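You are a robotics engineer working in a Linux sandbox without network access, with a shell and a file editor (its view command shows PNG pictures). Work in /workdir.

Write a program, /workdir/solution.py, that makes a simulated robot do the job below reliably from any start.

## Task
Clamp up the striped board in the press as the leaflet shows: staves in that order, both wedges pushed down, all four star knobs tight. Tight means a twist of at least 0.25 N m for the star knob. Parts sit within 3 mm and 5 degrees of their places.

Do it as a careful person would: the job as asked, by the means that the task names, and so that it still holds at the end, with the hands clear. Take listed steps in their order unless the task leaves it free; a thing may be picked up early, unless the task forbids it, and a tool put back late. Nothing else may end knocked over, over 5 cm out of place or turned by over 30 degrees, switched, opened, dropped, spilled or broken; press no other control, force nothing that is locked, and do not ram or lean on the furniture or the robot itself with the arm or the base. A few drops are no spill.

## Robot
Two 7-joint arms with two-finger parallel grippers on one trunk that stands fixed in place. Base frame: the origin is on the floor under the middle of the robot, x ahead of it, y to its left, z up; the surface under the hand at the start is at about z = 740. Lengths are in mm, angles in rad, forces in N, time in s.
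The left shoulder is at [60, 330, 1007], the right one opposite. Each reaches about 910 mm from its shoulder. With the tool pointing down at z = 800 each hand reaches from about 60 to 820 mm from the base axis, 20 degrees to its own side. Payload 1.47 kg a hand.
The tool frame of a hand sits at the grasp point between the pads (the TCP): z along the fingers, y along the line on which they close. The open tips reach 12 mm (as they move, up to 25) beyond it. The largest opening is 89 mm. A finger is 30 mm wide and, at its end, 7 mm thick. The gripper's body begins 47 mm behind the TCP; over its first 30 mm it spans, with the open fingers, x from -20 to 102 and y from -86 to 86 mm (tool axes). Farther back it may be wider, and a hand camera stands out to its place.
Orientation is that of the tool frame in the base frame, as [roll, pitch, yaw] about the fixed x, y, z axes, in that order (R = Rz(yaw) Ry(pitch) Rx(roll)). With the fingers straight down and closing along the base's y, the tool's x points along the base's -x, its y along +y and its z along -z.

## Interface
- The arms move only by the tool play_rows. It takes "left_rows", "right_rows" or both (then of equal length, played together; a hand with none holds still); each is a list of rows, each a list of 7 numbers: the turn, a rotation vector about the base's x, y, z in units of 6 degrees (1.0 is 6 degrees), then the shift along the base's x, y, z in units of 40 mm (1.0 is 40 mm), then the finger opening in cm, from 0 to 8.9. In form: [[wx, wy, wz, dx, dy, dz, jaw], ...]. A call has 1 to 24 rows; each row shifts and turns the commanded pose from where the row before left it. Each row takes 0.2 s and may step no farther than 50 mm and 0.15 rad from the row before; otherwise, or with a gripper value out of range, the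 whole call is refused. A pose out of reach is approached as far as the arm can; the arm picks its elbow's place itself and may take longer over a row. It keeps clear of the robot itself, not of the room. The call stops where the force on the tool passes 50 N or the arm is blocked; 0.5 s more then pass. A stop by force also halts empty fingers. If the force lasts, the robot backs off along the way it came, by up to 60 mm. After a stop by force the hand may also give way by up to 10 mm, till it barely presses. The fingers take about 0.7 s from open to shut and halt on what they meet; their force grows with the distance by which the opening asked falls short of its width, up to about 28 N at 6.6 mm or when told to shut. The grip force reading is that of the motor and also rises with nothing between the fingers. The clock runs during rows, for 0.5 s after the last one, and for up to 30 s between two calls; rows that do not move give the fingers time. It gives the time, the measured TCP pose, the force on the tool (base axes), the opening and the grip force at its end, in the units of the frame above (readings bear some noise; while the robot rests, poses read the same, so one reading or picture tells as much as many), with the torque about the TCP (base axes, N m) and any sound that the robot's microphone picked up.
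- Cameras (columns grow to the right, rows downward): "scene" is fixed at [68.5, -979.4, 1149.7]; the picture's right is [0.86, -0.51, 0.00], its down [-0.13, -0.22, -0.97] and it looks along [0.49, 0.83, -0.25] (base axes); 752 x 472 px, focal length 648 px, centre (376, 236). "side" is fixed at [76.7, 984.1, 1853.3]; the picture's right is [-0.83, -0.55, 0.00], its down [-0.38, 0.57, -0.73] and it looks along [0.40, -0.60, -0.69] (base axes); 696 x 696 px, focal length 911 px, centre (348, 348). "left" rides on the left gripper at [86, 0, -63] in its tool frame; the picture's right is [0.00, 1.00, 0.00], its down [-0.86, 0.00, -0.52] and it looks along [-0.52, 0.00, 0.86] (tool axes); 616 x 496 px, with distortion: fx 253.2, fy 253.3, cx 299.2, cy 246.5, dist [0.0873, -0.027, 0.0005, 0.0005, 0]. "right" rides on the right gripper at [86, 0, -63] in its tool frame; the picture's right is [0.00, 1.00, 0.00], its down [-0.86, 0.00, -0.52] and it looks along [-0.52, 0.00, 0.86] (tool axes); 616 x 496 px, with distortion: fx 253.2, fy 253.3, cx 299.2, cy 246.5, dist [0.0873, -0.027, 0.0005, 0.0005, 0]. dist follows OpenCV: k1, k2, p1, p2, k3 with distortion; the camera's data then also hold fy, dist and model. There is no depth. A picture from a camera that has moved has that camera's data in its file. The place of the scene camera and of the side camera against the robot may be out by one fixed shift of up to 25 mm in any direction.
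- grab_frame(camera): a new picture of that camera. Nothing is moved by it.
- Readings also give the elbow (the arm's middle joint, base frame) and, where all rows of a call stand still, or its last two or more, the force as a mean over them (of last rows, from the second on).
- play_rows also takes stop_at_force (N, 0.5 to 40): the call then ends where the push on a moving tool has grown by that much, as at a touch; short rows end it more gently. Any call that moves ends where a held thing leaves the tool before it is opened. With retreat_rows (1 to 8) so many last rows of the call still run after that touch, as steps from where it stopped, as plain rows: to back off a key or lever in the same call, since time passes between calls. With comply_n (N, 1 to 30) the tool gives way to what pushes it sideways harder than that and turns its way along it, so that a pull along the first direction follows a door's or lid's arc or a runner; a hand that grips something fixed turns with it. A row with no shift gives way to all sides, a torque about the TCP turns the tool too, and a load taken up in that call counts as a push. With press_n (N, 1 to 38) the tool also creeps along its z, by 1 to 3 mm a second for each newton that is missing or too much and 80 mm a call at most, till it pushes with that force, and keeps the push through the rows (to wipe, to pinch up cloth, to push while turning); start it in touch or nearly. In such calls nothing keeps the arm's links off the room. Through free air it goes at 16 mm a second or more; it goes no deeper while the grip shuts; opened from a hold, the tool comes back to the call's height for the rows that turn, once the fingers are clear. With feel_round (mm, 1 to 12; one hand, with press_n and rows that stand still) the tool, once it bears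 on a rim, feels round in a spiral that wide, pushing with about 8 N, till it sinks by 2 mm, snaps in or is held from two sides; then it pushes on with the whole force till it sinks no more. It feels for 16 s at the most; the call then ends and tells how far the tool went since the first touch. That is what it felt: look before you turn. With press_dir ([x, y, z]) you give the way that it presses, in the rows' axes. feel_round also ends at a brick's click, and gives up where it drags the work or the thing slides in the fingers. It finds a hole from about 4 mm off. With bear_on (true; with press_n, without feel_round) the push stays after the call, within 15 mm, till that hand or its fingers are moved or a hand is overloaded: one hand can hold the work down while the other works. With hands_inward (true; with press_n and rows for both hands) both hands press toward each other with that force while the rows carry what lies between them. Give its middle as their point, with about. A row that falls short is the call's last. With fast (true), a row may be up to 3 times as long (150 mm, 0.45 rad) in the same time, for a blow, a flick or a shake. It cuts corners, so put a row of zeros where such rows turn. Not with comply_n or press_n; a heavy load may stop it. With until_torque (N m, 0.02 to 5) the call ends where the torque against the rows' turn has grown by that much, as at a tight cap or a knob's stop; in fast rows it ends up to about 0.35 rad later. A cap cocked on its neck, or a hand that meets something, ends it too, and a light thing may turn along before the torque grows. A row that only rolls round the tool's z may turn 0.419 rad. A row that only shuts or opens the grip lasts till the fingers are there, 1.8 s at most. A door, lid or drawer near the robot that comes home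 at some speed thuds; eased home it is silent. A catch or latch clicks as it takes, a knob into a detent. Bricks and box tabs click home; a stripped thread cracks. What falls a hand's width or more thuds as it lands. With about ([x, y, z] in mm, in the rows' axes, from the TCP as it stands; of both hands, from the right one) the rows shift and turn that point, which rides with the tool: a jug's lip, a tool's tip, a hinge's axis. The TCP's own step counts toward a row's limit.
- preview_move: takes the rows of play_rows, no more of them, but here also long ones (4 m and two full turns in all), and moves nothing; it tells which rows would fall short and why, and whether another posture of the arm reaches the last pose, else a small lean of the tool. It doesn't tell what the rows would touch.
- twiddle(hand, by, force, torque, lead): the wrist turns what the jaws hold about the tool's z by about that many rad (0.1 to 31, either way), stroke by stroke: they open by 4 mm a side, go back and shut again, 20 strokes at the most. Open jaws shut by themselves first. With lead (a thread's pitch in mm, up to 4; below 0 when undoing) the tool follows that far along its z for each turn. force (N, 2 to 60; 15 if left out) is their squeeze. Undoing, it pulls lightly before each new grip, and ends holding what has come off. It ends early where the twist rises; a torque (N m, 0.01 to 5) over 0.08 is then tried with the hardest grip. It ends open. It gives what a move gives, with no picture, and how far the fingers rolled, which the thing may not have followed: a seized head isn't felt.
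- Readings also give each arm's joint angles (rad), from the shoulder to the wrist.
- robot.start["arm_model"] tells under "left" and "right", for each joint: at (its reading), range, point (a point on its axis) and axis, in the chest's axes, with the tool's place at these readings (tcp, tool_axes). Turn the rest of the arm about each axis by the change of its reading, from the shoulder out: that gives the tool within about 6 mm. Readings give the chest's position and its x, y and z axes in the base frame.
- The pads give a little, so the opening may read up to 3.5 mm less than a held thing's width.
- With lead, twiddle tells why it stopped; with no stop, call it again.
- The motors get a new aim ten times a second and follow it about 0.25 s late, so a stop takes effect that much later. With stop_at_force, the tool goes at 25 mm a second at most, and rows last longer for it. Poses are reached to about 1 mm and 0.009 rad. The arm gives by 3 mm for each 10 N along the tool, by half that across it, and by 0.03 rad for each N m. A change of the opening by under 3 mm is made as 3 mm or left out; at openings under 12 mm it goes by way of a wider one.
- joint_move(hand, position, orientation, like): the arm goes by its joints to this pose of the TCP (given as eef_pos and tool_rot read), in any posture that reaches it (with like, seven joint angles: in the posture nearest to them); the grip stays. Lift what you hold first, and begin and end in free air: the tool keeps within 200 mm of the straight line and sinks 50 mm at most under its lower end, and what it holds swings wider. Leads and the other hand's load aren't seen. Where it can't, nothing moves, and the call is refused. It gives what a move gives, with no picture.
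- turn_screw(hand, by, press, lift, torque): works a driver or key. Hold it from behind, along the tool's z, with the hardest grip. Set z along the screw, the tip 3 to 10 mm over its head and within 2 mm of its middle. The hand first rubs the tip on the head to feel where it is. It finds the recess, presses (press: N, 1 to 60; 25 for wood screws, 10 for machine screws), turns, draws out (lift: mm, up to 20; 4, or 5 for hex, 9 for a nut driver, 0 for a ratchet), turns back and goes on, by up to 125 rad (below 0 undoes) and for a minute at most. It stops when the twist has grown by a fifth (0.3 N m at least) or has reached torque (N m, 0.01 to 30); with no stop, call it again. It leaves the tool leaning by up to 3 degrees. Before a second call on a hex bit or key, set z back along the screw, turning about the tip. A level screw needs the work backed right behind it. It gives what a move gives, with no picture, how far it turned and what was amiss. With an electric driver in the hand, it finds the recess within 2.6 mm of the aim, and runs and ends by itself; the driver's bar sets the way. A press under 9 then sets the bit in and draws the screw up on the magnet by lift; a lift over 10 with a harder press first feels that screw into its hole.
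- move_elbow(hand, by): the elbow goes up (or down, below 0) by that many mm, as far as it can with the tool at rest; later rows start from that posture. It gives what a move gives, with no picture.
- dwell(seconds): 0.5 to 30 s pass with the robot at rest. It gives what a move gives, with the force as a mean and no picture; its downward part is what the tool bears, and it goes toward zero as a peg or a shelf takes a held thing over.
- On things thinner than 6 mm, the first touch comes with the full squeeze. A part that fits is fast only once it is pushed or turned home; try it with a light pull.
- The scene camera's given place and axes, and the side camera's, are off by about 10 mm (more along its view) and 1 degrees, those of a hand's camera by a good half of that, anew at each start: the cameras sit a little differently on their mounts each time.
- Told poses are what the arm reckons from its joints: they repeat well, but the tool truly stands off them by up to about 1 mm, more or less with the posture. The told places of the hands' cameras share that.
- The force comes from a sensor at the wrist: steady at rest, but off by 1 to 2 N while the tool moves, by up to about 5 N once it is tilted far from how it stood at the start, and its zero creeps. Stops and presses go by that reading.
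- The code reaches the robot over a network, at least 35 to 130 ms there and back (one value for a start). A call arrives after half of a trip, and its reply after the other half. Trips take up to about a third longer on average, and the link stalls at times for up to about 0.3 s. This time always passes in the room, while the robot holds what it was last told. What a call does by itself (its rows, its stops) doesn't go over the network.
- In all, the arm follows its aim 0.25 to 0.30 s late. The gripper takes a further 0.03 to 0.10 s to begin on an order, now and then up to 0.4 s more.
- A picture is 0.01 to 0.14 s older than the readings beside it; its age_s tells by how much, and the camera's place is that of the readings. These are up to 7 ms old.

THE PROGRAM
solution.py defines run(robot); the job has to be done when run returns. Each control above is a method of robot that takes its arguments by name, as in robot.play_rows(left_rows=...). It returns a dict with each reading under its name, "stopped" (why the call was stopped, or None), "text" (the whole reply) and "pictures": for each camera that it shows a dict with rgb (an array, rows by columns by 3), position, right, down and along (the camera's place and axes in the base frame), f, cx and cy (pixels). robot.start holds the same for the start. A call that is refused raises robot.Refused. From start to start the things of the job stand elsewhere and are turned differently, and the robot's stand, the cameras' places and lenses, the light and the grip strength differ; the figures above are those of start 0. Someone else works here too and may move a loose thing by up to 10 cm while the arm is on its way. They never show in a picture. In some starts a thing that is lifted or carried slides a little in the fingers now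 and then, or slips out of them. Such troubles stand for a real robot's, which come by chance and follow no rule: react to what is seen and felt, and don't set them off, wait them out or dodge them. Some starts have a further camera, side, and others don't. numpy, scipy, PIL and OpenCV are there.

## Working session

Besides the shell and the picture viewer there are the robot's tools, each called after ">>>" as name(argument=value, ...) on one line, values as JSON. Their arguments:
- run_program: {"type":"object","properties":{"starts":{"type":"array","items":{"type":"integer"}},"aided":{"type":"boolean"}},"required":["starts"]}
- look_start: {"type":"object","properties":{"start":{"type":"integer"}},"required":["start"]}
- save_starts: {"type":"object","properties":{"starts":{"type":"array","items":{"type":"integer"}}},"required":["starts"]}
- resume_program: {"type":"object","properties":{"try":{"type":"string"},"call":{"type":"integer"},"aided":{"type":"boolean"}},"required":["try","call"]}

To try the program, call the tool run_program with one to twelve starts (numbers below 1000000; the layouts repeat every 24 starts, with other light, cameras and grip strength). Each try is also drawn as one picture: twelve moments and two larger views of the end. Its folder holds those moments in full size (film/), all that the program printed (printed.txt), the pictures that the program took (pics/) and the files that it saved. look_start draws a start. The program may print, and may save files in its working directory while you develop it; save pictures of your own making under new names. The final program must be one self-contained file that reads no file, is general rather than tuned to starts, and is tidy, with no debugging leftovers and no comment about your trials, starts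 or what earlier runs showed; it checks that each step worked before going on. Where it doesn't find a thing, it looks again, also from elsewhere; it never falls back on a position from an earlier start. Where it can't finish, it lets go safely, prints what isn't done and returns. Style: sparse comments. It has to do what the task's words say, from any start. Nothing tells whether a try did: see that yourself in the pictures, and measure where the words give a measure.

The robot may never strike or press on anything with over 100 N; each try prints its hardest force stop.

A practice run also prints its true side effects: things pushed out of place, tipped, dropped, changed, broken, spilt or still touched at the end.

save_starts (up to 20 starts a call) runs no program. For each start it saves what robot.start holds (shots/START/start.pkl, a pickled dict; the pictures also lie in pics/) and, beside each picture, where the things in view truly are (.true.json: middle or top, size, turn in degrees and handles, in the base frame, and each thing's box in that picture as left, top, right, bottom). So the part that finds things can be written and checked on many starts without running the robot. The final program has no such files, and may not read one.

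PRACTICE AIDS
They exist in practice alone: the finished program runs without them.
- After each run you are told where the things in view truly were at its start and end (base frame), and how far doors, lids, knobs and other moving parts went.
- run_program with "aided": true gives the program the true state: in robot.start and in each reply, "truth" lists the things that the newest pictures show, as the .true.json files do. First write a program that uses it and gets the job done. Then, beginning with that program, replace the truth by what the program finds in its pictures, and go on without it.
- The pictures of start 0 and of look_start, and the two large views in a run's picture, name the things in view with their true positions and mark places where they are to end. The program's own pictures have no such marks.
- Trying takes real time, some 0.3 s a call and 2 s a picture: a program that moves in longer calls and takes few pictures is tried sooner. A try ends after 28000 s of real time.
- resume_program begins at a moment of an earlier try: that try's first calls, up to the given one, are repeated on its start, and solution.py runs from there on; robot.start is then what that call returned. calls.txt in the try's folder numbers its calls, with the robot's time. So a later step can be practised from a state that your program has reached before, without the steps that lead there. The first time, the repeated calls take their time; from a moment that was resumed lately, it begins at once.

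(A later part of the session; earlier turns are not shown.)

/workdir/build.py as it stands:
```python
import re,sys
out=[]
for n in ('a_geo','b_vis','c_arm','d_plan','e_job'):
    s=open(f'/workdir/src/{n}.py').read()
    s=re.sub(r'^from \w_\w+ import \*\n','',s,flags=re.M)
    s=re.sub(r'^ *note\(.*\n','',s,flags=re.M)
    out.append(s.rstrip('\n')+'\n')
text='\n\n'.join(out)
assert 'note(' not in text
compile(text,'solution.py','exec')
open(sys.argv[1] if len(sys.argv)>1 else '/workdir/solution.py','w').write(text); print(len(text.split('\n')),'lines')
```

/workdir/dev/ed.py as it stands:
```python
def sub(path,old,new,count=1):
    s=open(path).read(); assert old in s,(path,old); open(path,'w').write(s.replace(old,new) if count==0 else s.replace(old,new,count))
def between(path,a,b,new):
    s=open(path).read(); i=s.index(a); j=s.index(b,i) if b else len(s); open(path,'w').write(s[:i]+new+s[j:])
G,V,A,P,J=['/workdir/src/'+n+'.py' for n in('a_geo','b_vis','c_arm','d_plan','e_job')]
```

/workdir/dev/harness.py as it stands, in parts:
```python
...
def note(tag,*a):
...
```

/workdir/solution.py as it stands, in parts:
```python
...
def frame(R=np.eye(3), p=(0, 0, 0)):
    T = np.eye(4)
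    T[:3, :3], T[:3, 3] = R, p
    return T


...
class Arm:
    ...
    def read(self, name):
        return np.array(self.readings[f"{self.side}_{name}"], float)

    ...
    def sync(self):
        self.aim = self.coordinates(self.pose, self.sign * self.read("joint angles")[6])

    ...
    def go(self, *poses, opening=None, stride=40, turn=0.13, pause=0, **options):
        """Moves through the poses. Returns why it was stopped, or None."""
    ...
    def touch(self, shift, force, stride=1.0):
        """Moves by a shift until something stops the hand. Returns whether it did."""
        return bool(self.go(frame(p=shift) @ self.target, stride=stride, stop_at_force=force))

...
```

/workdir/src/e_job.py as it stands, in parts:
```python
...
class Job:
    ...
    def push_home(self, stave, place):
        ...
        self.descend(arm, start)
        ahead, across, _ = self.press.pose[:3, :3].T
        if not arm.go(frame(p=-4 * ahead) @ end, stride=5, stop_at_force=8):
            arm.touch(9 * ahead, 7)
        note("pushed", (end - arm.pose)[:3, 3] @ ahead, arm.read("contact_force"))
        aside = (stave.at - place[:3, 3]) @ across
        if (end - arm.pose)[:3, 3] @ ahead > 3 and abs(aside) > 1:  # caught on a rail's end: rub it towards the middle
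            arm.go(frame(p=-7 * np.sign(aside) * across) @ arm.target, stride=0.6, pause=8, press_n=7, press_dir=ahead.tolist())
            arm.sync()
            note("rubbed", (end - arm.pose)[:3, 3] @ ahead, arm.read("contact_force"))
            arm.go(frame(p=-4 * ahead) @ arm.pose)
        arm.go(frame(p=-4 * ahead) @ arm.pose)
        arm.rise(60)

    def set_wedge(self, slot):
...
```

```bash
cd /workdir; cat src/c_arm.py
```

```text
from b_vis import *
# ---------------------------------------------------------------- arms

DOWN = np.diag([1.0, -1, -1, 1])


class Trouble(Exception):
    """A step did not go as it should."""


def tool_pose(x, y, z, yaw=0.0, tilt=0.0):
    """Fingers down, camera towards yaw; a tilt points the fingers that way too and raises the camera."""
    return flat(x, y, z, yaw) @ turned(0, -tilt, 0) @ DOWN


def yaw_and_swing(T):
    """Splits tool poses into a yaw and a turn about a level axis that leans the tool."""
    z = T[..., :3, 2]
    lean = np.arccos(np.clip(-z[..., 2], -1, 1)) / np.maximum(np.hypot(z[..., 0], z[..., 1]), 1e-9)
    yaw = np.arctan2(T[..., 1, 0] + T[..., 0, 1], T[..., 0, 0] - T[..., 1, 1])
    return yaw, np.stack([z[..., 1] * lean, -z[..., 0] * lean], -1)


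class Arm:
    STRETCH, TWIST = 640, rad(138)  # limits: wrist from the shoulder, yaw from the arm's bearing

    def __init__(self, robot, side, readings):
        self.robot, self.side, self.readings, self.eye = robot, side, readings, Eye()
        self.sign = 1 if side == "left" else -1
        self.shoulder = np.array(robot.start["chest position"]) + robot.start["arm_model"][side]["point"][0]
        self.opening, self.bias = 89.0, np.zeros(3)
        self.mishaps = []  # tool poses at which something went wrong
        self.sync()

    def read(self, name):
        return np.array(self.readings[f"{self.side}_{name}"], float)

    @property
    def pose(self):
        return frame(Rotation.from_euler("xyz", self.read("tool_rot")).as_matrix(), self.read("eef_pos") + self.bias)

    @property
    def target(self):
        return self.pose_at(self.aim)

    @property
    def gap(self):
        return float(self.read("finger_gap"))

    def bearing(self, T):
        return heading(T[..., :3, 3] - self.shoulder)

    def twist(self, T):
        return wrap(yaw_and_swing(T)[0] - self.bearing(T))

    def stretch(self, T):
        offset, z = T[..., :3, 3] - self.shoulder, T[..., :3, 2]
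        along = (offset * z).sum(-1)
        return np.hypot(along - 246.8, norm(offset - along[..., None] * z, axis=-1) - 76)

    @staticmethod
    def scrapes(T, last_joint=0.0):
        """Whether the wrist's housing, which stands out to one side, would touch the table."""
        return T[..., 2, 3] - 246.8 * T[..., 2, 2] - 76 * np.cos(last_joint) * T[..., 2, 0] < TABLE + 64

    def reaches(self, T):
        near = norm((T[..., :3, 3] - 246.8 * T[..., :3, 2] - self.shoulder)[..., :2], axis=-1)
        near = near < 235 + 150 * ramp(T[..., 2, 2], -0.75, -0.35)
        aside = abs(wrap(heading(T[..., :3, 2]) - self.bearing(T)))
        upright = (T[..., 2, 2] < np.where(aside < 1, -0.24, -0.75)) & ~((aside < 0.55) & self.scrapes(T))
        return (self.stretch(T) < self.STRETCH) & (abs(self.twist(T)) < self.TWIST) & ~near & upright

    def within_reach(self, T):
        """The pose, drawn in towards the shoulder as far as it has to be."""
        T = T.copy()
        while self.stretch(T) > self.STRETCH + 2 and norm(T[:2, 3] - self.shoulder[:2]) > 300:
            T[:2, 3] -= 0.004 * (T[:2, 3] - self.shoulder[:2])
        return T

    def coordinates(self, T, twist=0.0):
        """Position, yaw and swing; the yaw is unwound to suit the wrist joint."""
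        yaw, swing = yaw_and_swing(T)
        middle = self.bearing(T) + twist
        return np.r_[T[:3, 3], middle + wrap(yaw - middle), swing]

    @staticmethod
    def pose_at(q):
        return frame(rotv((q[4], q[5], 0)), q[:3]) @ flat(0, 0, 0, q[3]) @ DOWN

    def sync(self):
        self.aim = self.coordinates(self.pose, self.sign * self.read("joint angles")[6])

    def steps(self, start, poses, stride=40, turn=0.13):
        """Coordinates from start on through the poses."""
        path = [start]
        for T in poses:
            a, b = path[-1], self.coordinates(T)
            n = int(np.ceil(max(norm((b - a)[:3]) / stride, norm((b - a)[3:]) / turn, 1e-3)))
            path += [a + (b - a) * k / n for k in range(1, n + 1)]
        return path

    def go(self, *poses, opening=None, stride=40, turn=0.13, pause=0, **options):
        """Moves through the poses. Returns why it was stopped, or None."""
        self.opening = self.opening if opening is None else float(np.clip(opening, 0, 89))
        path = self.steps(self.aim, poses, stride, turn)
        path += [path[-1]] * pause
        turns = [self.pose_at(q)[:3, :3] for q in path]
        rows = [[*logv(R1 @ R0.T) / rad(6), *(q1 - q0)[:3] / 40, self.opening / 10]
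                for q0, q1, R0, R1 in zip(path, path[1:], turns, turns[1:])]
        for i in range(0, len(rows), 24):
            self.readings.update(self.robot.play_rows(**{f"{self.side}_rows": rows[i:i + 24]}, **options))
            if self.readings["stopped"]:
                break
        self.aim = path[-1]
        shift, turn = difference(self.pose, self.target)
        if self.readings["stopped"] or shift > 5 or turn > 0.04:
            self.sync()
        return self.readings["stopped"]

    def settle(self, T):
        """Goes to a pose and corrects the aim for where the arm really stands."""
        for gain in (0.8, 0.6, 0.5, 0):
            if self.go(T, stride=12):
                raise Trouble("the hand was stopped on its way")
            miss = self.coordinates(self.pose) - self.aim
            if norm(miss[:2]) < 0.55 and abs(miss[2]) < 0.9 and abs(miss[3]) < 0.005:
                break
            self.aim = self.aim + gain * miss
        note("settle", miss[:3], miss[3:] * 100)

    def mishap(self, T, words):
        self.mishaps.append(T)
        return Trouble(words)

    def approach(self, T, height):
        """Settles at a height above a pose to which it can come down."""
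        self.settle(raised(T, height))
        if self.scrapes(T, self.read("joint angles")[6]):
            raise self.mishap(T, "the wrist would touch the table")

    def rise(self, height):
        return self.go(self.within_reach(raised(self.target, height)), stride=18)

    def touch(self, shift, force, stride=1.0):
        """Moves by a shift until something stops the hand. Returns whether it did."""
        return bool(self.go(frame(p=shift) @ self.target, stride=stride, stop_at_force=force))

    def lift_elbow(self):
        """The elbow drifts sideways as the arm works, and would run a shoulder joint to its end."""
        wrist = (self.pose[:3, 3] - 246.8 * self.pose[:3, 2] - self.shoulder)[:2]
        elbow = (self.read("elbow") - self.shoulder)[:2]
        if abs(wrist[0] * elbow[1] - wrist[1] * elbow[0]) > 65 * norm(wrist):
            self.readings.update(self.robot.move_elbow(hand=self.side, by=300))
            self.sync()

    def tangled(self):
        """Leaning the hand far can flip the wrist or the shoulder over, which spoils the arm's reach."""
        joints = self.read("joint angles")
        return abs(joints[2]) > 1.55 or abs(joints[4]) > 2.4 or joints[5] < -0.4

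    def pose_for(self, joints):
        model = self.robot.start["arm_model"][self.side]
        T = frame(np.transpose(model["tool_axes"]), model["tcp"])
        for point, axis, angle in reversed(list(zip(np.array(model["point"]), np.array(model["axis"]), joints - model["at"]))):
            T = frame(rotv(angle * axis), point) @ frame(p=-point) @ T
        return frame(np.transpose(self.robot.start["chest axes"]), self.robot.start["chest position"]) @ T

    def untangle(self):
        """Goes up, and then by its joints to its usual posture; a long way is only granted in short stages."""
        self.rise(max(TABLE + 320 - self.target[2, 3], 1))
        start, usual = self.read("joint angles"), (-self.sign * self.bearing(self.pose), -0.3, 0, 2.1, 0, 1.3, 0)
        for joints in np.linspace(start, usual, int(abs(start - usual).max() / 0.4) + 2)[1:]:
            T = self.pose_for(joints)
            with suppress(self.robot.Refused):
                self.readings.update(self.robot.joint_move(hand=self.side, position=T[:3, 3].tolist(), like=joints.tolist(),
                                                           orientation=Rotation.from_matrix(T[:3, :3]).as_euler("xyz").tolist()))
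        self.sync()

    def grip(self, opening):
        self.go(opening=opening, pause=1)

    def look(self):
        self.go(pause=1)
        return View(self.robot.grab_frame(camera=self.side)["pictures"][self.side], self.eye, self.pose, self.gap)
```

```bash
cd /workdir; ls; ls -d runs/052* 2>/dev/null || ls -d */052* ; cat dev/res_jam.py
```

```text
__pycache__
build.py
dev
lg.sh
mont.py
pics
runs
shots
sm.sh
solution.py
src
start0
t1.py
t_tri.py
tmp
tools_a.py
tools_b.py
runs/052_start366
import sys; sys.path[:0]=['/workdir/src','/workdir/dev']
from replay import *
H.J=False; H.f=None
def run(robot):
    old=world('050_start366',7)
    p=start(robot,M); p.start={**Fake.start,**robot.start}
    job=H.job=M.Job(p); job.things,job.press,job.table,job.packed=old.things,old.press,old.table,old.packed
    for a,b in zip(job.arms,old.arms): a.eye,a.bias=b.eye,b.bias; a.sync()
    job.active=job.left; job.spare(STAVES['walnut'])[0].pose=flat(586.4,51.6,770.1,rad(-86.2))
    try: job.lay_stave(STAVES['walnut'])
    except M.Trouble as e: print(e)
    print(''.join(l[:170]+'\n' for l in open('log.txt').read().split('\n')[-14:]))
```

```bash
cd /workdir; ls runs/052_start366; tail -32 runs/052_start366/calls.txt | cut -c1-330; cat runs/052_start366/printed.txt | tail -30
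```

```text
calls.txt
film
film.png
g0229.pkl
g0229.png
log.txt
pics
printed.txt
solution.py
v0229.jpg
259 433.1 s play_rows
260 434.5 s move_elbow
261 438.2 s play_rows
262 439.1 s play_rows
263 439.9 s play_rows
264 440.8 s play_rows
265 442.6 s play_rows
266 444.2 s play_rows
267 445.1 s play_rows
268 446.5 s play_rows
269 447.3 s play_rows
270 447.4 s grab_frame
271 448.8 s play_rows
272 451.1 s play_rows
273 451.9 s play_rows
274 452.0 s grab_frame
275 455.1 s play_rows
276 455.9 s play_rows
277 456.0 s grab_frame
278 459.0 s play_rows
279 459.9 s play_rows
280 464.9 s play_rows
281 465.7 s play_rows
282 467.6 s play_rows
283 468.8 s play_rows
284 470.3 s play_rows
285 475.0 s play_rows
286 475.8 s play_rows
287 476.6 s play_rows
288 478.1 s play_rows
289 478.9 s play_rows
290 479.0 s grab_frame
the walnut is not in its place
 221  467.6   . l 6 <554.3 50.4 785.6 y0.0 t0.5> F [-0.2 -0.1  0.3] T 0.03 -0.01 0.01 g 0.0  {'stop_at_force': 6} 
 222  468.8   . l 3 <562.4 49.6 786.1 y-0.1 t0.7> F [-6.6  0.   3. ] T 0.08 0.04 0.04 g 0.0  {'stop_at_force': 8} 
 223  470.3   . l 10 <562.2 49.3 785.6 y-0.1 t0.6> F [-1.4 -0.2 -0.3] T 0.03 -0.04 0.01 g 0.0  {'stop_at_force': 7} stopped in row 5 (left hand): the force on the tool ch
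 223  470.3 pushed 7.15 [-1.4 -0.2 -0.3]
 224  475.0   . l 20 <569.8 43.0 785.0 y-0.2 t0.6> F [-6.5  0.5  1.4] T 0.03 -0.05 0.03 g 0.0  {'press_n': 7, 'press_dir': [0.9999972297912836, -0.00235380750248813, 0.0]
 224  475.0 rubbed -0.46 [-6.5  0.5  1.4]
 225  475.8   . l 1 <569.4 43.0 785.9 y-0.2 t0.2> F [-1.4 -0.2  0.2] T 0.01 -0.07 0.01 g 0.0   
 226  476.6   . l 1 <569.0 43.0 787.0 y-0.2 t0.4> F [-0.8 -0.4 -0.3] T 0.05 -0.05 0.02 g 0.0   
 227  478.1   . l 4 <568.8 43.5 846.9 y-0.2 t0.4> F [-0.3 -0.2  0. ] T 0.06 -0.04 0.01 g 0.0   
 228  478.9   . l 1 <568.9 43.4 847.1 y-0.2 t0.4> F [-0.2  0.   0.3] T 0.03 -0.03 0.01 g 0.0   
 229  478.9   . grab left
 229  478.9 confirm walnut 0.43 0.45 [-0.2  0.2  0.6] 0.01
 229  478.9 view v0229.jpg
```

```bash
cd /workdir/dev; cat > e39.py <<'EOF'
from ed import *
sub(J, """            arm.sync()
            note("rubbed", (end - arm.pose)[:3, 3] @ ahead, arm.read("contact_force"))
            arm.go(frame(p=-4 * ahead) @ arm.pose)
""", """            arm.sync()
            note("rubbed", (end - arm.pose)[:3, 3] @ ahead, arm.read("contact_force"))
            arm.go(frame(p=-7 * ahead) @ arm.target)
            arm.sync()
            arm.touch(9 * ahead, 7)
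""")
EOF
python e39.py; cd ..; sed -n 548,563p src/e_job.py; cp dev/res_jam.py solution.py
```

```text
        self.descend(arm, start)
        ahead, across, _ = self.press.pose[:3, :3].T
        if not arm.go(frame(p=-4 * ahead) @ end, stride=5, stop_at_force=8):
            arm.touch(9 * ahead, 7)
        note("pushed", (end - arm.pose)[:3, 3] @ ahead, arm.read("contact_force"))
        aside = (stave.at - place[:3, 3]) @ across
        if (end - arm.pose)[:3, 3] @ ahead > 3 and abs(aside) > 1:  # caught on a rail's end: rub it towards the middle
            arm.go(frame(p=-7 * np.sign(aside) * across) @ arm.target, stride=0.6, pause=8, press_n=7, press_dir=ahead.tolist())
            arm.sync()
            note("rubbed", (end - arm.pose)[:3, 3] @ ahead, arm.read("contact_force"))
            arm.go(frame(p=-7 * ahead) @ arm.target)
            arm.sync()
            arm.touch(9 * ahead, 7)
        arm.go(frame(p=-4 * ahead) @ arm.pose)
        arm.rise(60)
```

>>> resume_program(try="050_start366", call=279, aided=true)

```text
start 366: the program ran to its end; ended at 481 s after 12 calls; force stops 0; side effects: none; picture: runs/053_start366/film.png
truly, at the start (base frame, mm): walnut stave middle [720.0, 389.0, 751.0], turned -75.0 degrees; ash stave middle [809.0, 313.0, 751.0], turned -95.0 degrees; padauk stave middle [534.0, 381.0, 751.0], turned -100.0 degrees; walnut stave middle [658.0, 350.0, 751.0], turned -90.0 degrees; padauk stave middle [374.0, 154.0, 751.0], turned -150.0 degrees; ash stave middle [612.0, 367.0, 751.0], turned -91.0 degrees; walnut stave middle [446.0, -200.0, 751.0], turned 158.0 degrees; yellow wedge middle [841.0, -238.0, 765.0], turned 56.0 degrees; blue clamping bar middle [690.0, -168.0, 751.0], turned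 -105.0 degrees; yellow wedge middle [404.0, -331.0, 765.0], turned 16.0 degrees; blue clamping bar middle [357.0, 44.0, 751.0], turned -87.0 degrees; star knob middle [739.0, -328.0, 771.0], turned -83.0 degrees; star knob middle [747.0, -397.0, 771.0], turned -83.0 degrees; star knob middle [809.0, -319.0, 771.0], turned -83.0 degrees; star knob middle [817.0, -389.0, 771.0], turned -83.0 degrees; cell cover middle [440.0, -860.0, 751.0], turned -90.0 degrees
truly, at the end (base frame, mm): walnut stave middle [721.0, 49.0, 769.0], turned 90.0 degrees; ash stave middle [617.0, 49.0, 769.0], turned -90.0 degrees; padauk stave middle [674.0, 50.0, 769.0], turned -90.0 degrees; walnut stave middle [657.0, 50.0, 769.0], turned -90.0 degrees; padauk stave middle [640.0, 49.0, 769.0], turned 90.0 degrees; ash stave middle [697.0, 49.0, 769.0], turned -90.0 degrees; walnut stave middle [593.0, 50.0, 769.0], turned 90.0 degrees; yellow wedge middle [841.0, -238.0, 765.0], turned 56.0 degrees; blue clamping bar middle [690.0, -168.0, 751.0], turned -105.0 degrees; yellow wedge middle [404.0, -331.0, 765.0], turned 16.0 degrees; blue clamping bar middle [357.0, 44.0, 751.0], turned -87.0 degrees; star knob middle [739.0, -328.0, 771.0], turned -83.0 degrees; star knob middle [747.0, -397.0, 771.0], turned -83.0 degrees; star knob middle [809.0, -319.0, 771.0], turned -83.0 degrees; star knob middle [817.0, -389.0, 771.0], turned -83.0 degrees; cell cover middle [440.0, -860.0, 751.0], turned -90.0 degrees
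 222  468.8   . l 3 <562.4 49.9 786.0 y-0.1 t0.7> F [-7.   0.4  2.5] T 0.05 -0.01 0.05 g 0.0  {'stop_at_force': 8} 
 223  470.3   . l 10 <562.1 49.6 785.6 y-0.1 t0.5> F [-1.4  0.1  0.4] T 0.02 0.00 0.02 g 0.0  {'stop_at_force': 7} stopped in row 4 (left hand): the force on the tool cha
 223  470.3 pushed 7.25 [-1.4  0.1  0.4]
 224  475.0   . l 20 <569.8 42.8 785.1 y-0.2 t0.8> F [-6.   0.1  1.9] T 0.06 0.00 0.02 g 0.0  {'press_n': 7, 'press_dir': [0.9999972297912836, -0.00235380750248813, 0.0]}
 224  475.0 rubbed -0.46 [-6.   0.1  1.9]
 225  475.8   . l 1 <566.5 43.3 786.4 y-0.2 t0.3> F [-0.2  0.2  0.2] T 0.00 -0.02 0.02 g 0.0   
 226  478.1   . l 10 <569.3 43.3 786.0 y-0.2 t0.3> F [-1.1 -0.1  0.2] T 0.02 0.00 0.01 g 0.0  {'stop_at_force': 7} stopped in row 9 (left hand): the force on the tool cha
 227  479.0   . l 1 <566.1 43.0 786.2 y-0.2 t0.3> F [-0.2 -0.2  0.2] T 0.06 -0.03 0.01 g 0.0   
 228  480.4   . l 4 <565.3 43.4 845.6 y-0.2 t0.3> F [-0.6  0.   0. ] T 0.03 -0.08 0.02 g 0.0   
 229  481.2   . l 1 <565.8 43.2 846.1 y-0.2 t0.3> F [-0.4 -0.2  0.2] T 0.05 -0.07 0.02 g 0.0   
 230  481.2   . grab left
 230  481.2 confirm walnut 0.82 0.86 [ 0.  -0.3  0.5] 0.01
 230  481.2 view v0230.jpg
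```

```bash
cd /workdir; python build.py; cp solution.py tmp/solution_v6.py; cp -r src tmp/src_bak11; wc solution.py; python -m pyflakes solution.py 2>/dev/null | head; python -c "import solution"
```

```text
2048 lines
  2047  13373 103710 solution.py
```

>>> run_program(starts=[400,401,402,403,404,405,406,407,408,409,410,411])

```text
start 400: the program ran to its end; ended at 1363 s after 862 calls; force stops 0; side effects: none; picture: runs/054_start400/film.png
truly, at the start (base frame, mm): walnut stave middle [706.0, 350.0, 751.0], turned -90.0 degrees; ash stave middle [780.0, 284.0, 751.0], turned 105.0 degrees; padauk stave middle [525.0, 314.0, 751.0], turned -102.0 degrees; walnut stave middle [660.0, 356.0, 751.0], turned 93.0 degrees; padauk stave middle [426.0, 338.0, 751.0], turned -102.0 degrees; ash stave middle [604.0, 350.0, 751.0], turned -90.0 degrees; walnut stave middle [618.0, -485.0, 751.0], turned 5.0 degrees; yellow wedge middle [812.0, -168.0, 765.0], turned 168.0 degrees; blue clamping bar middle [432.0, -46.0, 751.0], turned 156.0 degrees; yellow wedge middle [511.0, -297.0, 765.0], turned -46.0 degrees; blue clamping bar middle [630.0, -189.0, 751.0], turned -104.0 degrees; star knob middle [709.0, -289.0, 771.0], turned -90.0 degrees; star knob middle [709.0, -359.0, 771.0], turned -90.0 degrees; star knob middle [779.0, -289.0, 771.0], turned -90.0 degrees; star knob middle [779.0, -359.0, 771.0], turned -90.0 degrees; cell cover middle [440.0, -860.0, 751.0], turned -90.0 degrees
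truly, at the end (base frame, mm): walnut stave middle [657.0, 50.0, 769.0], turned -90.0 degrees; ash stave middle [617.0, 49.0, 769.0], turned 90.0 degrees; padauk stave middle [674.0, 50.0, 769.0], turned -90.0 degrees; walnut stave middle [721.0, 49.0, 769.0], turned 90.0 degrees; padauk stave middle [640.0, 51.0, 769.0], turned 90.0 degrees; ash stave middle [697.0, 50.0, 769.0], turned -90.0 degrees; walnut stave middle [593.0, 50.0, 769.0], turned 90.0 degrees; yellow wedge middle [568.0, 93.0, 783.0], turned -90.0 degrees; blue clamping bar middle [648.0, 145.0, 791.0], turned 90.0 degrees; yellow wedge middle [568.0, 8.0, 783.0], turned -90.0 degrees; blue clamping bar middle [647.0, -45.0, 791.0], turned -90.0 degrees; star knob middle [549.0, -45.0, 813.0], turned -33.0 degrees; star knob middle [549.0, 145.0, 813.0], turned 148.0 degrees; star knob middle [745.0, -45.0, 813.0], turned -121.0 degrees; star knob middle [745.0, 145.0, 813.0], turned -30.0 degrees; cell cover middle [440.0, -860.0, 751.0], turned -90.0 degrees
The board is clamped up.

start 401: the program ran to its end; ended at 1448 s after 868 calls; force stops 0; side effects: none; picture: runs/054_start401/film.png
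truly, at the start (base frame, mm): walnut stave middle [693.0, 441.0, 751.0], turned -89.0 degrees; ash stave middle [843.0, 421.0, 751.0], turned -59.0 degrees; padauk stave middle [430.0, 203.0, 751.0], turned 177.0 degrees; walnut stave middle [409.0, 412.0, 751.0], turned -166.0 degrees; padauk stave middle [392.0, 298.0, 751.0], turned -17.0 degrees; ash stave middle [635.0, 373.0, 751.0], turned -95.0 degrees; walnut stave middle [384.0, -159.0, 751.0], turned 87.0 degrees; yellow wedge middle [392.0, 25.0, 765.0], turned -69.0 degrees; blue clamping bar middle [710.0, -108.0, 751.0], turned -85.0 degrees; yellow wedge middle [483.0, -27.0, 765.0], turned -146.0 degrees; blue clamping bar middle [748.0, -456.0, 751.0], turned 69.0 degrees; star knob middle [724.0, -260.0, 771.0], turned -104.0 degrees; star knob middle [707.0, -328.0, 771.0], turned -104.0 degrees; star knob middle [791.0, -277.0, 771.0], turned -104.0 degrees; star knob middle [774.0, -345.0, 771.0], turned -104.0 degrees
truly, at the end (base frame, mm): walnut stave middle [721.0, 50.0, 769.0], turned 90.0 degrees; ash stave middle [617.0, 50.0, 769.0], turned 90.0 degrees; padauk stave middle [674.0, 50.0, 769.0], turned 90.0 degrees; walnut stave middle [657.0, 48.0, 769.0], turned -90.0 degrees; padauk stave middle [640.0, 48.0, 769.0], turned -90.0 degrees; ash stave middle [697.0, 49.0, 769.0], turned -90.0 degrees; walnut stave middle [593.0, 49.0, 769.0], turned 90.0 degrees; yellow wedge middle [568.0, 91.0, 783.0], turned -90.0 degrees; blue clamping bar middle [647.0, 145.0, 791.0], turned -90.0 degrees; yellow wedge middle [568.0, 7.0, 783.0], turned -90.0 degrees; blue clamping bar middle [648.0, -45.0, 791.0], turned 90.0 degrees; star knob middle [549.0, -45.0, 813.0], turned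 53.0 degrees; star knob middle [549.0, 145.0, 813.0], turned -25.0 degrees; star knob middle [745.0, -45.0, 813.0], turned -154.0 degrees; star knob middle [745.0, 145.0, 813.0], turned -171.0 degrees; cell cover middle [440.0, -860.0, 751.0], turned -90.0 degrees
lay stave 7 (walnut): the walnut slipped out
The board is clamped up.

start 402: the program ran to its end; ended at 1593 s after 1009 calls; force stops 0; side effects: none; picture: runs/054_start402/film.png
truly, at the start (base frame, mm): walnut stave middle [703.0, 387.0, 751.0], turned -95.0 degrees; ash stave middle [761.0, 430.0, 751.0], turned -87.0 degrees; padauk stave middle [493.0, 444.0, 751.0], turned -100.0 degrees; walnut stave middle [637.0, 384.0, 751.0], turned -84.0 degrees; padauk stave middle [382.0, 184.0, 751.0], turned 82.0 degrees; ash stave middle [569.0, 436.0, 751.0], turned -95.0 degrees; walnut stave middle [537.0, -406.0, 751.0], turned -6.0 degrees; yellow wedge middle [850.0, -281.0, 765.0], turned 65.0 degrees; blue clamping bar middle [407.0, -11.0, 751.0], turned 63.0 degrees; yellow wedge middle [879.0, -206.0, 765.0], turned 3.0 degrees; blue clamping bar middle [720.0, -105.0, 751.0], turned -75.0 degrees; star knob middle [658.0, -224.0, 771.0], turned -95.0 degrees; star knob middle [652.0, -294.0, 771.0], turned -95.0 degrees; star knob middle [728.0, -231.0, 771.0], turned -95.0 degrees; star knob middle [721.0, -300.0, 771.0], turned -95.0 degrees; cell cover middle [440.0, -810.0, 751.0], turned -90.0 degrees
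truly, at the end (base frame, mm): walnut stave middle [721.0, 99.0, 769.0], turned -90.0 degrees; ash stave middle [617.0, 99.0, 769.0], turned 90.0 degrees; padauk stave middle [674.0, 100.0, 769.0], turned -90.0 degrees; walnut stave middle [657.0, 98.0, 769.0], turned -90.0 degrees; padauk stave middle [640.0, 99.0, 769.0], turned 90.0 degrees; ash stave middle [697.0, 99.0, 769.0], turned -90.0 degrees; walnut stave middle [593.0, 100.0, 769.0], turned 90.0 degrees; yellow wedge middle [568.0, 58.0, 783.0], turned -90.0 degrees; blue clamping bar middle [648.0, 195.0, 791.0], turned 90.0 degrees; yellow wedge middle [568.0, 142.0, 783.0], turned -90.0 degrees; blue clamping bar middle [648.0, 6.0, 791.0], turned -90.0 degrees; star knob middle [549.0, 195.0, 813.0], turned 166.0 degrees; star knob middle [745.0, 195.0, 813.0], turned 85.0 degrees; star knob middle [549.0, 5.0, 813.0], turned 44.0 degrees; star knob middle [745.0, 5.0, 813.0], turned -179.0 degrees; cell cover middle [440.0, -810.0, 751.0], turned -90.0 degrees
The board is clamped up.

start 403: the program ran to its end; ended at 1381 s after 843 calls; force stops 0; side effects: none; picture: runs/054_start403/film.png
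truly, at the start (base frame, mm): walnut stave middle [767.0, 448.0, 751.0], turned -110.0 degrees; ash stave middle [878.0, 474.0, 751.0], turned -95.0 degrees; padauk stave middle [384.0, 437.0, 751.0], turned -79.0 degrees; walnut stave middle [668.0, 495.0, 751.0], turned -93.0 degrees; padauk stave middle [518.0, 509.0, 751.0], turned 81.0 degrees; ash stave middle [601.0, 454.0, 751.0], turned -89.0 degrees; walnut stave middle [481.0, -191.0, 751.0], turned 90.0 degrees; yellow wedge middle [623.0, -375.0, 765.0], turned -89.0 degrees; blue clamping bar middle [625.0, -36.0, 751.0], turned -87.0 degrees; yellow wedge middle [368.0, -114.0, 765.0], turned 74.0 degrees; blue clamping bar middle [685.0, -110.0, 751.0], turned -96.0 degrees; star knob middle [677.0, -194.0, 771.0], turned -88.0 degrees; star knob middle [679.0, -264.0, 771.0], turned -88.0 degrees; star knob middle [747.0, -192.0, 771.0], turned -88.0 degrees; star knob middle [749.0, -262.0, 771.0], turned -88.0 degrees; cell cover middle [440.0, -760.0, 751.0], turned -90.0 degrees
truly, at the end (base frame, mm): walnut stave middle [657.0, 149.0, 769.0], turned -90.0 degrees; ash stave middle [617.0, 151.0, 769.0], turned -90.0 degrees; padauk stave middle [640.0, 151.0, 769.0], turned -90.0 degrees; walnut stave middle [721.0, 149.0, 769.0], turned -90.0 degrees; padauk stave middle [674.0, 149.0, 769.0], turned 90.0 degrees; ash stave middle [697.0, 149.0, 769.0], turned -90.0 degrees; walnut stave middle [593.0, 151.0, 769.0], turned 90.0 degrees; yellow wedge middle [568.0, 108.0, 783.0], turned -90.0 degrees; blue clamping bar middle [648.0, 56.0, 791.0], turned -90.0 degrees; yellow wedge middle [568.0, 192.0, 783.0], turned -90.0 degrees; blue clamping bar middle [647.0, 244.0, 791.0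], turned -90.0 degrees; star knob middle [745.0, 245.0, 813.0], turned -27.0 degrees; star knob middle [549.0, 245.0, 813.0], turned 8.0 degrees; star knob middle [745.0, 55.0, 813.0], turned -78.0 degrees; star knob middle [549.0, 55.0, 813.0], turned -41.0 degrees; cell cover middle [440.0, -760.0, 751.0], turned -90.0 degrees
The board is clamped up.

start 404: the program ran to its end; ended at 1463 s after 898 calls; force stops 0; side effects: none; picture: runs/054_start404/film.png
truly, at the start (base frame, mm): walnut stave middle [388.0, 143.0, 751.0], turned 83.0 degrees; ash stave middle [815.0, 466.0, 751.0], turned 118.0 degrees; padauk stave middle [548.0, 408.0, 751.0], turned -89.0 degrees; walnut stave middle [671.0, 371.0, 751.0], turned -85.0 degrees; padauk stave middle [467.0, 532.0, 751.0], turned -75.0 degrees; ash stave middle [600.0, 421.0, 751.0], turned -84.0 degrees; walnut stave middle [409.0, -274.0, 751.0], turned 82.0 degrees; yellow wedge middle [916.0, -241.0, 765.0], turned -81.0 degrees; blue clamping bar middle [661.0, -81.0, 751.0], turned 93.0 degrees; yellow wedge middle [558.0, -145.0, 765.0], turned 42.0 degrees; blue clamping bar middle [719.0, -183.0, 751.0], turned -91.0 degrees; star knob middle [679.0, -282.0, 771.0], turned -107.0 degrees; star knob middle [659.0, -349.0, 771.0], turned -107.0 degrees; star knob middle [746.0, -302.0, 771.0], turned -107.0 degrees; star knob middle [726.0, -369.0, 771.0], turned -107.0 degrees; knob holder middle [657.0, -312.0, 755.0], turned -107.0 degrees
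truly, at the end (base frame, mm): walnut stave middle [657.0, 100.0, 769.0], turned 90.0 degrees; ash stave middle [617.0, 101.0, 769.0], turned 90.0 degrees; padauk stave middle [674.0, 99.0, 769.0], turned -90.0 degrees; walnut stave middle [721.0, 99.0, 769.0], turned -90.0 degrees; padauk stave middle [640.0, 100.0, 769.0], turned -90.0 degrees; ash stave middle [697.0, 98.0, 769.0], turned -90.0 degrees; walnut stave middle [593.0, 101.0, 769.0], turned 90.0 degrees; yellow wedge middle [568.0, 142.0, 783.0], turned -90.0 degrees; blue clamping bar middle [648.0, 194.0, 791.0], turned 90.0 degrees; yellow wedge middle [568.0, 58.0, 783.0], turned -90.0 degrees; blue clamping bar middle [648.0, 6.0, 791.0], turned -90.0 degrees; star knob middle [549.0, 195.0, 813.0], turned -121.0 degrees; star knob middle [745.0, 195.0, 813.0], turned 33.0 degrees; star knob middle [549.0, 5.0, 813.0], turned -40.0 degrees; star knob middle [745.0, 5.0, 813.0], turned -180.0 degrees; cell cover middle [440.0, -810.0, 751.0], turned -90.0 degrees
The board is clamped up.

start 405: the program ran to its end; ended at 1511 s after 985 calls; force stops 0; side effects: none; picture: runs/054_start405/film.png
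truly, at the start (base frame, mm): walnut stave middle [701.0, 372.0, 751.0], turned -90.0 degrees; ash stave middle [758.0, 385.0, 751.0], turned -84.0 degrees; padauk stave middle [503.0, 525.0, 751.0], turned -64.0 degrees; walnut stave middle [658.0, 398.0, 751.0], turned -90.0 degrees; padauk stave middle [456.0, 305.0, 751.0], turned -157.0 degrees; ash stave middle [604.0, 403.0, 751.0], turned -94.0 degrees; walnut stave middle [459.0, -15.0, 751.0], turned -87.0 degrees; yellow wedge middle [462.0, -168.0, 765.0], turned -142.0 degrees; blue clamping bar middle [604.0, -76.0, 751.0], turned 76.0 degrees; yellow wedge middle [376.0, -49.0, 765.0], turned -172.0 degrees; blue clamping bar middle [662.0, -158.0, 751.0], turned -90.0 degrees; star knob middle [797.0, -250.0, 771.0], turned -104.0 degrees; star knob middle [780.0, -318.0, 771.0], turned -104.0 degrees; star knob middle [865.0, -267.0, 771.0], turned -104.0 degrees; star knob middle [848.0, -335.0, 771.0], turned -104.0 degrees; cell cover middle [440.0, -810.0, 751.0], turned -90.0 degrees
truly, at the end (base frame, mm): walnut stave middle [721.0, 100.0, 769.0], turned -90.0 degrees; ash stave middle [697.0, 100.0, 769.0], turned -90.0 degrees; padauk stave middle [674.0, 100.0, 769.0], turned -90.0 degrees; walnut stave middle [657.0, 100.0, 769.0], turned -90.0 degrees; padauk stave middle [640.0, 100.0, 769.0], turned 90.0 degrees; ash stave middle [617.0, 100.0, 769.0], turned 90.0 degrees; walnut stave middle [593.0, 99.0, 769.0], turned -90.0 degrees; yellow wedge middle [568.0, 58.0, 783.0], turned -90.0 degrees; blue clamping bar middle [647.0, 5.0, 791.0], turned 90.0 degrees; yellow wedge middle [568.0, 142.0, 783.0], turned -90.0 degrees; blue clamping bar middle [648.0, 195.0, 791.0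], turned -90.0 degrees; star knob middle [745.0, 5.0, 813.0], turned -82.0 degrees; star knob middle [549.0, 5.0, 813.0], turned 31.0 degrees; star knob middle [745.0, 195.0, 813.0], turned -174.0 degrees; star knob middle [549.0, 195.0, 813.0], turned -35.0 degrees; cell cover middle [440.0, -810.0, 751.0], turned -90.0 degrees
lay stave 1 (walnut): the walnut slipped out
lay stave 5 (padauk): the padauk slipped out
The board is clamped up.

start 406: the program ran to its end; ended at 1310 s after 811 calls; force stops 0; side effects: none; picture: runs/054_start406/film.png
truly, at the start (base frame, mm): walnut stave middle [620.0, 417.0, 751.0], turned 86.0 degrees; ash stave middle [838.0, 502.0, 751.0], turned 16.0 degrees; padauk stave middle [563.0, 433.0, 751.0], turned 92.0 degrees; walnut stave middle [678.0, 455.0, 751.0], turned -80.0 degrees; padauk stave middle [472.0, 458.0, 751.0], turned -81.0 degrees; ash stave middle [385.0, 258.0, 751.0], turned -92.0 degrees; walnut stave middle [498.0, -143.0, 751.0], turned -87.0 degrees; yellow wedge middle [421.0, -118.0, 765.0], turned -67.0 degrees; blue clamping bar middle [670.0, -32.0, 751.0], turned -89.0 degrees; yellow wedge middle [733.0, -363.0, 765.0], turned -99.0 degrees; blue clamping bar middle [689.0, -86.0, 751.0], turned -93.0 degrees; star knob middle [675.0, -162.0, 771.0], turned -90.0 degrees; star knob middle [675.0, -232.0, 771.0], turned -90.0 degrees; star knob middle [745.0, -163.0, 771.0], turned -90.0 degrees; star knob middle [745.0, -233.0, 771.0], turned -90.0 degrees; knob holder middle [663.0, -197.0, 755.0], turned -90.0 degrees
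truly, at the end (base frame, mm): walnut stave middle [657.0, 149.0, 769.0], turned 90.0 degrees; ash stave middle [697.0, 149.0, 769.0], turned 90.0 degrees; padauk stave middle [674.0, 149.0, 769.0], turned 90.0 degrees; walnut stave middle [721.0, 150.0, 769.0], turned -90.0 degrees; padauk stave middle [640.0, 149.0, 769.0], turned -90.0 degrees; ash stave middle [617.0, 150.0, 769.0], turned -90.0 degrees; walnut stave middle [593.0, 150.0, 769.0], turned -90.0 degrees; yellow wedge middle [568.0, 191.0, 783.0], turned -90.0 degrees; blue clamping bar middle [648.0, 245.0, 791.0], turned -90.0 degrees; yellow wedge middle [568.0, 109.0, 783.0], turned -90.0 degrees; blue clamping bar middle [647.0, 56.0, 791.0], turned -90.0 degrees; star knob middle [549.0, 245.0, 813.0], turned 69.0 degrees; star knob middle [745.0, 245.0, 813.0], turned -52.0 degrees; star knob middle [745.0, 55.0, 813.0], turned 147.0 degrees; star knob middle [549.0, 55.0, 813.0], turned 22.0 degrees; cell cover middle [440.0, -760.0, 751.0], turned -90.0 degrees
The board is clamped up.

start 407: the program ran to its end; ended at 1433 s after 897 calls; force stops 0; side effects: none; picture: runs/054_start407/film.png
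truly, at the start (base frame, mm): walnut stave middle [728.0, 346.0, 751.0], turned 96.0 degrees; ash stave middle [838.0, 471.0, 751.0], turned -104.0 degrees; padauk stave middle [482.0, 296.0, 751.0], turned 77.0 degrees; walnut stave middle [665.0, 374.0, 751.0], turned -91.0 degrees; padauk stave middle [610.0, 438.0, 751.0], turned -94.0 degrees; ash stave middle [399.0, 267.0, 751.0], turned 95.0 degrees; walnut stave middle [364.0, -12.0, 751.0], turned 131.0 degrees; yellow wedge middle [482.0, -1.0, 765.0], turned 178.0 degrees; blue clamping bar middle [658.0, -86.0, 751.0], turned -80.0 degrees; yellow wedge middle [455.0, -178.0, 765.0], turned -147.0 degrees; blue clamping bar middle [670.0, -154.0, 751.0], turned -90.0 degrees; star knob middle [800.0, -280.0, 771.0], turned -118.0 degrees; star knob middle [767.0, -342.0, 771.0], turned -118.0 degrees; star knob middle [862.0, -312.0, 771.0], turned -118.0 degrees; star knob middle [829.0, -374.0, 771.0], turned -118.0 degrees
truly, at the end (base frame, mm): walnut stave middle [721.0, 101.0, 769.0], turned 90.0 degrees; ash stave middle [617.0, 99.0, 769.0], turned -90.0 degrees; padauk stave middle [640.0, 99.0, 769.0], turned 90.0 degrees; walnut stave middle [657.0, 100.0, 769.0], turned -90.0 degrees; padauk stave middle [674.0, 99.0, 769.0], turned -90.0 degrees; ash stave middle [697.0, 100.0, 769.0], turned 90.0 degrees; walnut stave middle [593.0, 100.0, 769.0], turned -90.0 degrees; yellow wedge middle [568.0, 57.0, 783.0], turned -90.0 degrees; blue clamping bar middle [647.0, 195.0, 791.0], turned -90.0 degrees; yellow wedge middle [568.0, 142.0, 783.0], turned -90.0 degrees; blue clamping bar middle [648.0, 5.0, 791.0], turned -90.0 degrees; star knob middle [549.0, 195.0, 813.0], turned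 -15.0 degrees; star knob middle [549.0, 5.0, 813.0], turned -52.0 degrees; star knob middle [745.0, 195.0, 813.0], turned 152.0 degrees; star knob middle [745.0, 5.0, 813.0], turned -98.0 degrees; cell cover middle [440.0, -810.0, 751.0], turned -90.0 degrees
The board is clamped up.

start 408: the program ran to its end; ended at 1567 s after 1022 calls; force stops 0; side effects: none; picture: runs/054_start408/film.png
truly, at the start (base frame, mm): walnut stave middle [709.0, 430.0, 751.0], turned -97.0 degrees; ash stave middle [863.0, 462.0, 751.0], turned 91.0 degrees; padauk stave middle [546.0, 383.0, 751.0], turned -95.0 degrees; walnut stave middle [659.0, 419.0, 751.0], turned -89.0 degrees; padauk stave middle [400.0, 230.0, 751.0], turned 128.0 degrees; ash stave middle [607.0, 395.0, 751.0], turned 92.0 degrees; walnut stave middle [641.0, -76.0, 751.0], turned 7.0 degrees; yellow wedge middle [738.0, -370.0, 765.0], turned 172.0 degrees; blue clamping bar middle [393.0, -9.0, 751.0], turned 59.0 degrees; yellow wedge middle [676.0, -412.0, 765.0], turned 103.0 degrees; blue clamping bar middle [379.0, -221.0, 751.0], turned 5.0 degrees; star knob middle [677.0, -230.0, 771.0], turned -93.0 degrees; star knob middle [673.0, -300.0, 771.0], turned -93.0 degrees; star knob middle [747.0, -233.0, 771.0], turned -93.0 degrees; star knob middle [743.0, -303.0, 771.0], turned -93.0 degrees; cell cover middle [440.0, -810.0, 751.0], turned -90.0 degrees
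truly, at the end (base frame, mm): walnut stave middle [721.0, 100.0, 769.0], turned -90.0 degrees; ash stave middle [617.0, 101.0, 769.0], turned 90.0 degrees; padauk stave middle [674.0, 100.0, 769.0], turned 90.0 degrees; walnut stave middle [657.0, 100.0, 769.0], turned -90.0 degrees; padauk stave middle [640.0, 101.0, 769.0], turned -90.0 degrees; ash stave middle [697.0, 100.0, 769.0], turned 90.0 degrees; walnut stave middle [593.0, 100.0, 769.0], turned 90.0 degrees; yellow wedge middle [568.0, 58.0, 783.0], turned -90.0 degrees; blue clamping bar middle [648.0, 5.0, 791.0], turned -90.0 degrees; yellow wedge middle [568.0, 142.0, 783.0], turned -90.0 degrees; blue clamping bar middle [648.0, 195.0, 791.0], turned 90.0 degrees; star knob middle [549.0, 195.0, 813.0], turned -32.0 degrees; star knob middle [745.0, 195.0, 813.0], turned 23.0 degrees; star knob middle [745.0, 5.0, 813.0], turned 180.0 degrees; star knob middle [549.0, 5.0, 813.0], turned 8.0 degrees; cell cover middle [440.0, -810.0, 751.0], turned -90.0 degrees
lay stave 5 (padauk): the padauk slipped out
lay stave 6 (ash): the ash slipped out
set a wedge: the wedge slipped out
set a wedge: the fingers did not close on the wedge
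The board is clamped up.

start 409: the program ran to its end; ended at 1440 s after 951 calls; force stops 0; side effects: none; picture: runs/054_start409/film.png
truly, at the start (base frame, mm): walnut stave middle [717.0, 355.0, 751.0], turned -100.0 degrees; ash stave middle [800.0, 278.0, 751.0], turned -78.0 degrees; padauk stave middle [551.0, 350.0, 751.0], turned -90.0 degrees; walnut stave middle [648.0, 358.0, 751.0], turned -89.0 degrees; padauk stave middle [393.0, 165.0, 751.0], turned 57.0 degrees; ash stave middle [600.0, 416.0, 751.0], turned -86.0 degrees; walnut stave middle [439.0, -277.0, 751.0], turned 77.0 degrees; yellow wedge middle [802.0, -434.0, 765.0], turned -130.0 degrees; blue clamping bar middle [703.0, -159.0, 751.0], turned 131.0 degrees; yellow wedge middle [914.0, -245.0, 765.0], turned 151.0 degrees; blue clamping bar middle [383.0, -24.0, 751.0], turned 66.0 degrees; star knob middle [641.0, -327.0, 771.0], turned -80.0 degrees; star knob middle [653.0, -396.0, 771.0], turned -80.0 degrees; star knob middle [710.0, -315.0, 771.0], turned -80.0 degrees; star knob middle [722.0, -384.0, 771.0], turned -80.0 degrees; knob holder middle [635.0, -364.0, 755.0], turned -80.0 degrees
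truly, at the end (base frame, mm): walnut stave middle [721.0, 50.0, 769.0], turned -90.0 degrees; ash stave middle [617.0, 51.0, 769.0], turned -90.0 degrees; padauk stave middle [640.0, 49.0, 769.0], turned -90.0 degrees; walnut stave middle [593.0, 50.0, 769.0], turned -90.0 degrees; padauk stave middle [674.0, 49.0, 769.0], turned 90.0 degrees; ash stave middle [697.0, 50.0, 769.0], turned -90.0 degrees; walnut stave middle [657.0, 50.0, 769.0], turned 90.0 degrees; yellow wedge middle [568.0, 8.0, 783.0], turned -90.0 degrees; blue clamping bar middle [648.0, -45.0, 791.0], turned 90.0 degrees; yellow wedge middle [568.0, 92.0, 783.0], turned -90.0 degrees; blue clamping bar middle [648.0, 144.0, 791.0], turned 90.0 degrees; star knob middle [745.0, 145.0, 813.0], turned -126.0 degrees; star knob middle [549.0, 145.0, 813.0], turned -70.0 degrees; star knob middle [745.0, -45.0, 813.0], turned -167.0 degrees; star knob middle [549.0, -45.0, 813.0], turned -123.0 degrees; cell cover middle [440.0, -860.0, 751.0], turned -90.0 degrees
lay stave 3 (padauk): the fingers did not close on the padauk
The board is clamped up.

start 410: the program ran to its end; ended at 1283 s after 813 calls; force stops 0; side effects: none; picture: runs/054_start410/film.png
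truly, at the start (base frame, mm): walnut stave middle [333.0, 236.0, 751.0], turned 100.0 degrees; ash stave middle [753.0, 361.0, 751.0], turned -69.0 degrees; padauk stave middle [557.0, 409.0, 751.0], turned 94.0 degrees; walnut stave middle [658.0, 323.0, 751.0], turned -89.0 degrees; padauk stave middle [516.0, 320.0, 751.0], turned -91.0 degrees; ash stave middle [604.0, 350.0, 751.0], turned -90.0 degrees; walnut stave middle [399.0, -179.0, 751.0], turned -175.0 degrees; yellow wedge middle [555.0, -179.0, 765.0], turned -146.0 degrees; blue clamping bar middle [374.0, -35.0, 751.0], turned 135.0 degrees; yellow wedge middle [665.0, -443.0, 765.0], turned -152.0 degrees; blue clamping bar middle [716.0, -176.0, 751.0], turned -90.0 degrees; star knob middle [671.0, -293.0, 771.0], turned -93.0 degrees; star knob middle [668.0, -363.0, 771.0], turned -93.0 degrees; star knob middle [741.0, -296.0, 771.0], turned -93.0 degrees; star knob middle [738.0, -366.0, 771.0], turned -93.0 degrees; knob holder middle [657.0, -328.0, 755.0], turned -93.0 degrees
truly, at the end (base frame, mm): walnut stave middle [593.0, 50.0, 769.0], turned 90.0 degrees; ash stave middle [697.0, 50.0, 769.0], turned -90.0 degrees; padauk stave middle [640.0, 51.0, 769.0], turned -90.0 degrees; walnut stave middle [721.0, 50.0, 769.0], turned 90.0 degrees; padauk stave middle [674.0, 49.0, 769.0], turned -90.0 degrees; ash stave middle [617.0, 50.0, 769.0], turned -90.0 degrees; walnut stave middle [657.0, 49.0, 769.0], turned -90.0 degrees; yellow wedge middle [568.0, 92.0, 783.0], turned -90.0 degrees; blue clamping bar middle [648.0, 145.0, 791.0], turned -90.0 degrees; yellow wedge middle [568.0, 8.0, 783.0], turned -90.0 degrees; blue clamping bar middle [648.0, -45.0, 791.0], turned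 -90.0 degrees; star knob middle [549.0, 145.0, 813.0], turned -15.0 degrees; star knob middle [745.0, 145.0, 813.0], turned 145.0 degrees; star knob middle [549.0, -45.0, 813.0], turned 87.0 degrees; star knob middle [745.0, -45.0, 813.0], turned -178.0 degrees; cell cover middle [440.0, -860.0, 751.0], turned -90.0 degrees
The board is clamped up.

start 411: the program ran to its end; ended at 1512 s after 940 calls; force stops 0; side effects: none; picture: runs/054_start411/film.png
truly, at the start (base frame, mm): walnut stave middle [725.0, 481.0, 751.0], turned -103.0 degrees; ash stave middle [886.0, 529.0, 751.0], turned 80.0 degrees; padauk stave middle [382.0, 416.0, 751.0], turned -44.0 degrees; walnut stave middle [644.0, 415.0, 751.0], turned 102.0 degrees; padauk stave middle [493.0, 486.0, 751.0], turned -89.0 degrees; ash stave middle [562.0, 511.0, 751.0], turned 99.0 degrees; walnut stave middle [376.0, -11.0, 751.0], turned -89.0 degrees; yellow wedge middle [862.0, -166.0, 765.0], turned 38.0 degrees; blue clamping bar middle [671.0, -35.0, 751.0], turned -94.0 degrees; yellow wedge middle [868.0, -259.0, 765.0], turned 7.0 degrees; blue clamping bar middle [645.0, -89.0, 751.0], turned -90.0 degrees; star knob middle [690.0, -190.0, 771.0], turned -90.0 degrees; star knob middle [690.0, -260.0, 771.0], turned -90.0 degrees; star knob middle [760.0, -190.0, 771.0], turned -90.0 degrees; star knob middle [760.0, -260.0, 771.0], turned -90.0 degrees; cell cover middle [440.0, -760.0, 751.0], turned -90.0 degrees
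truly, at the end (base frame, mm): walnut stave middle [721.0, 151.0, 769.0], turned -90.0 degrees; ash stave middle [617.0, 149.0, 769.0], turned -90.0 degrees; padauk stave middle [640.0, 149.0, 769.0], turned -90.0 degrees; walnut stave middle [657.0, 149.0, 769.0], turned 90.0 degrees; padauk stave middle [674.0, 149.0, 769.0], turned -90.0 degrees; ash stave middle [697.0, 149.0, 769.0], turned 90.0 degrees; walnut stave middle [593.0, 150.0, 769.0], turned -90.0 degrees; yellow wedge middle [568.0, 191.0, 783.0], turned -90.0 degrees; blue clamping bar middle [648.0, 245.0, 791.0], turned -90.0 degrees; yellow wedge middle [568.0, 108.0, 783.0], turned -90.0 degrees; blue clamping bar middle [647.0, 55.0, 791.0], turned -90.0 degrees; star knob middle [549.0, 245.0, 813.0], turned -127.0 degrees; star knob middle [745.0, 245.0, 813.0], turned 176.0 degrees; star knob middle [745.0, 55.0, 813.0], turned -140.0 degrees; star knob middle [549.0, 55.0, 813.0], turned 15.0 degrees; cell cover middle [440.0, -760.0, 751.0], turned -90.0 degrees
lay stave 5 (padauk): the fingers met something on their way down
The board is clamped up.
```

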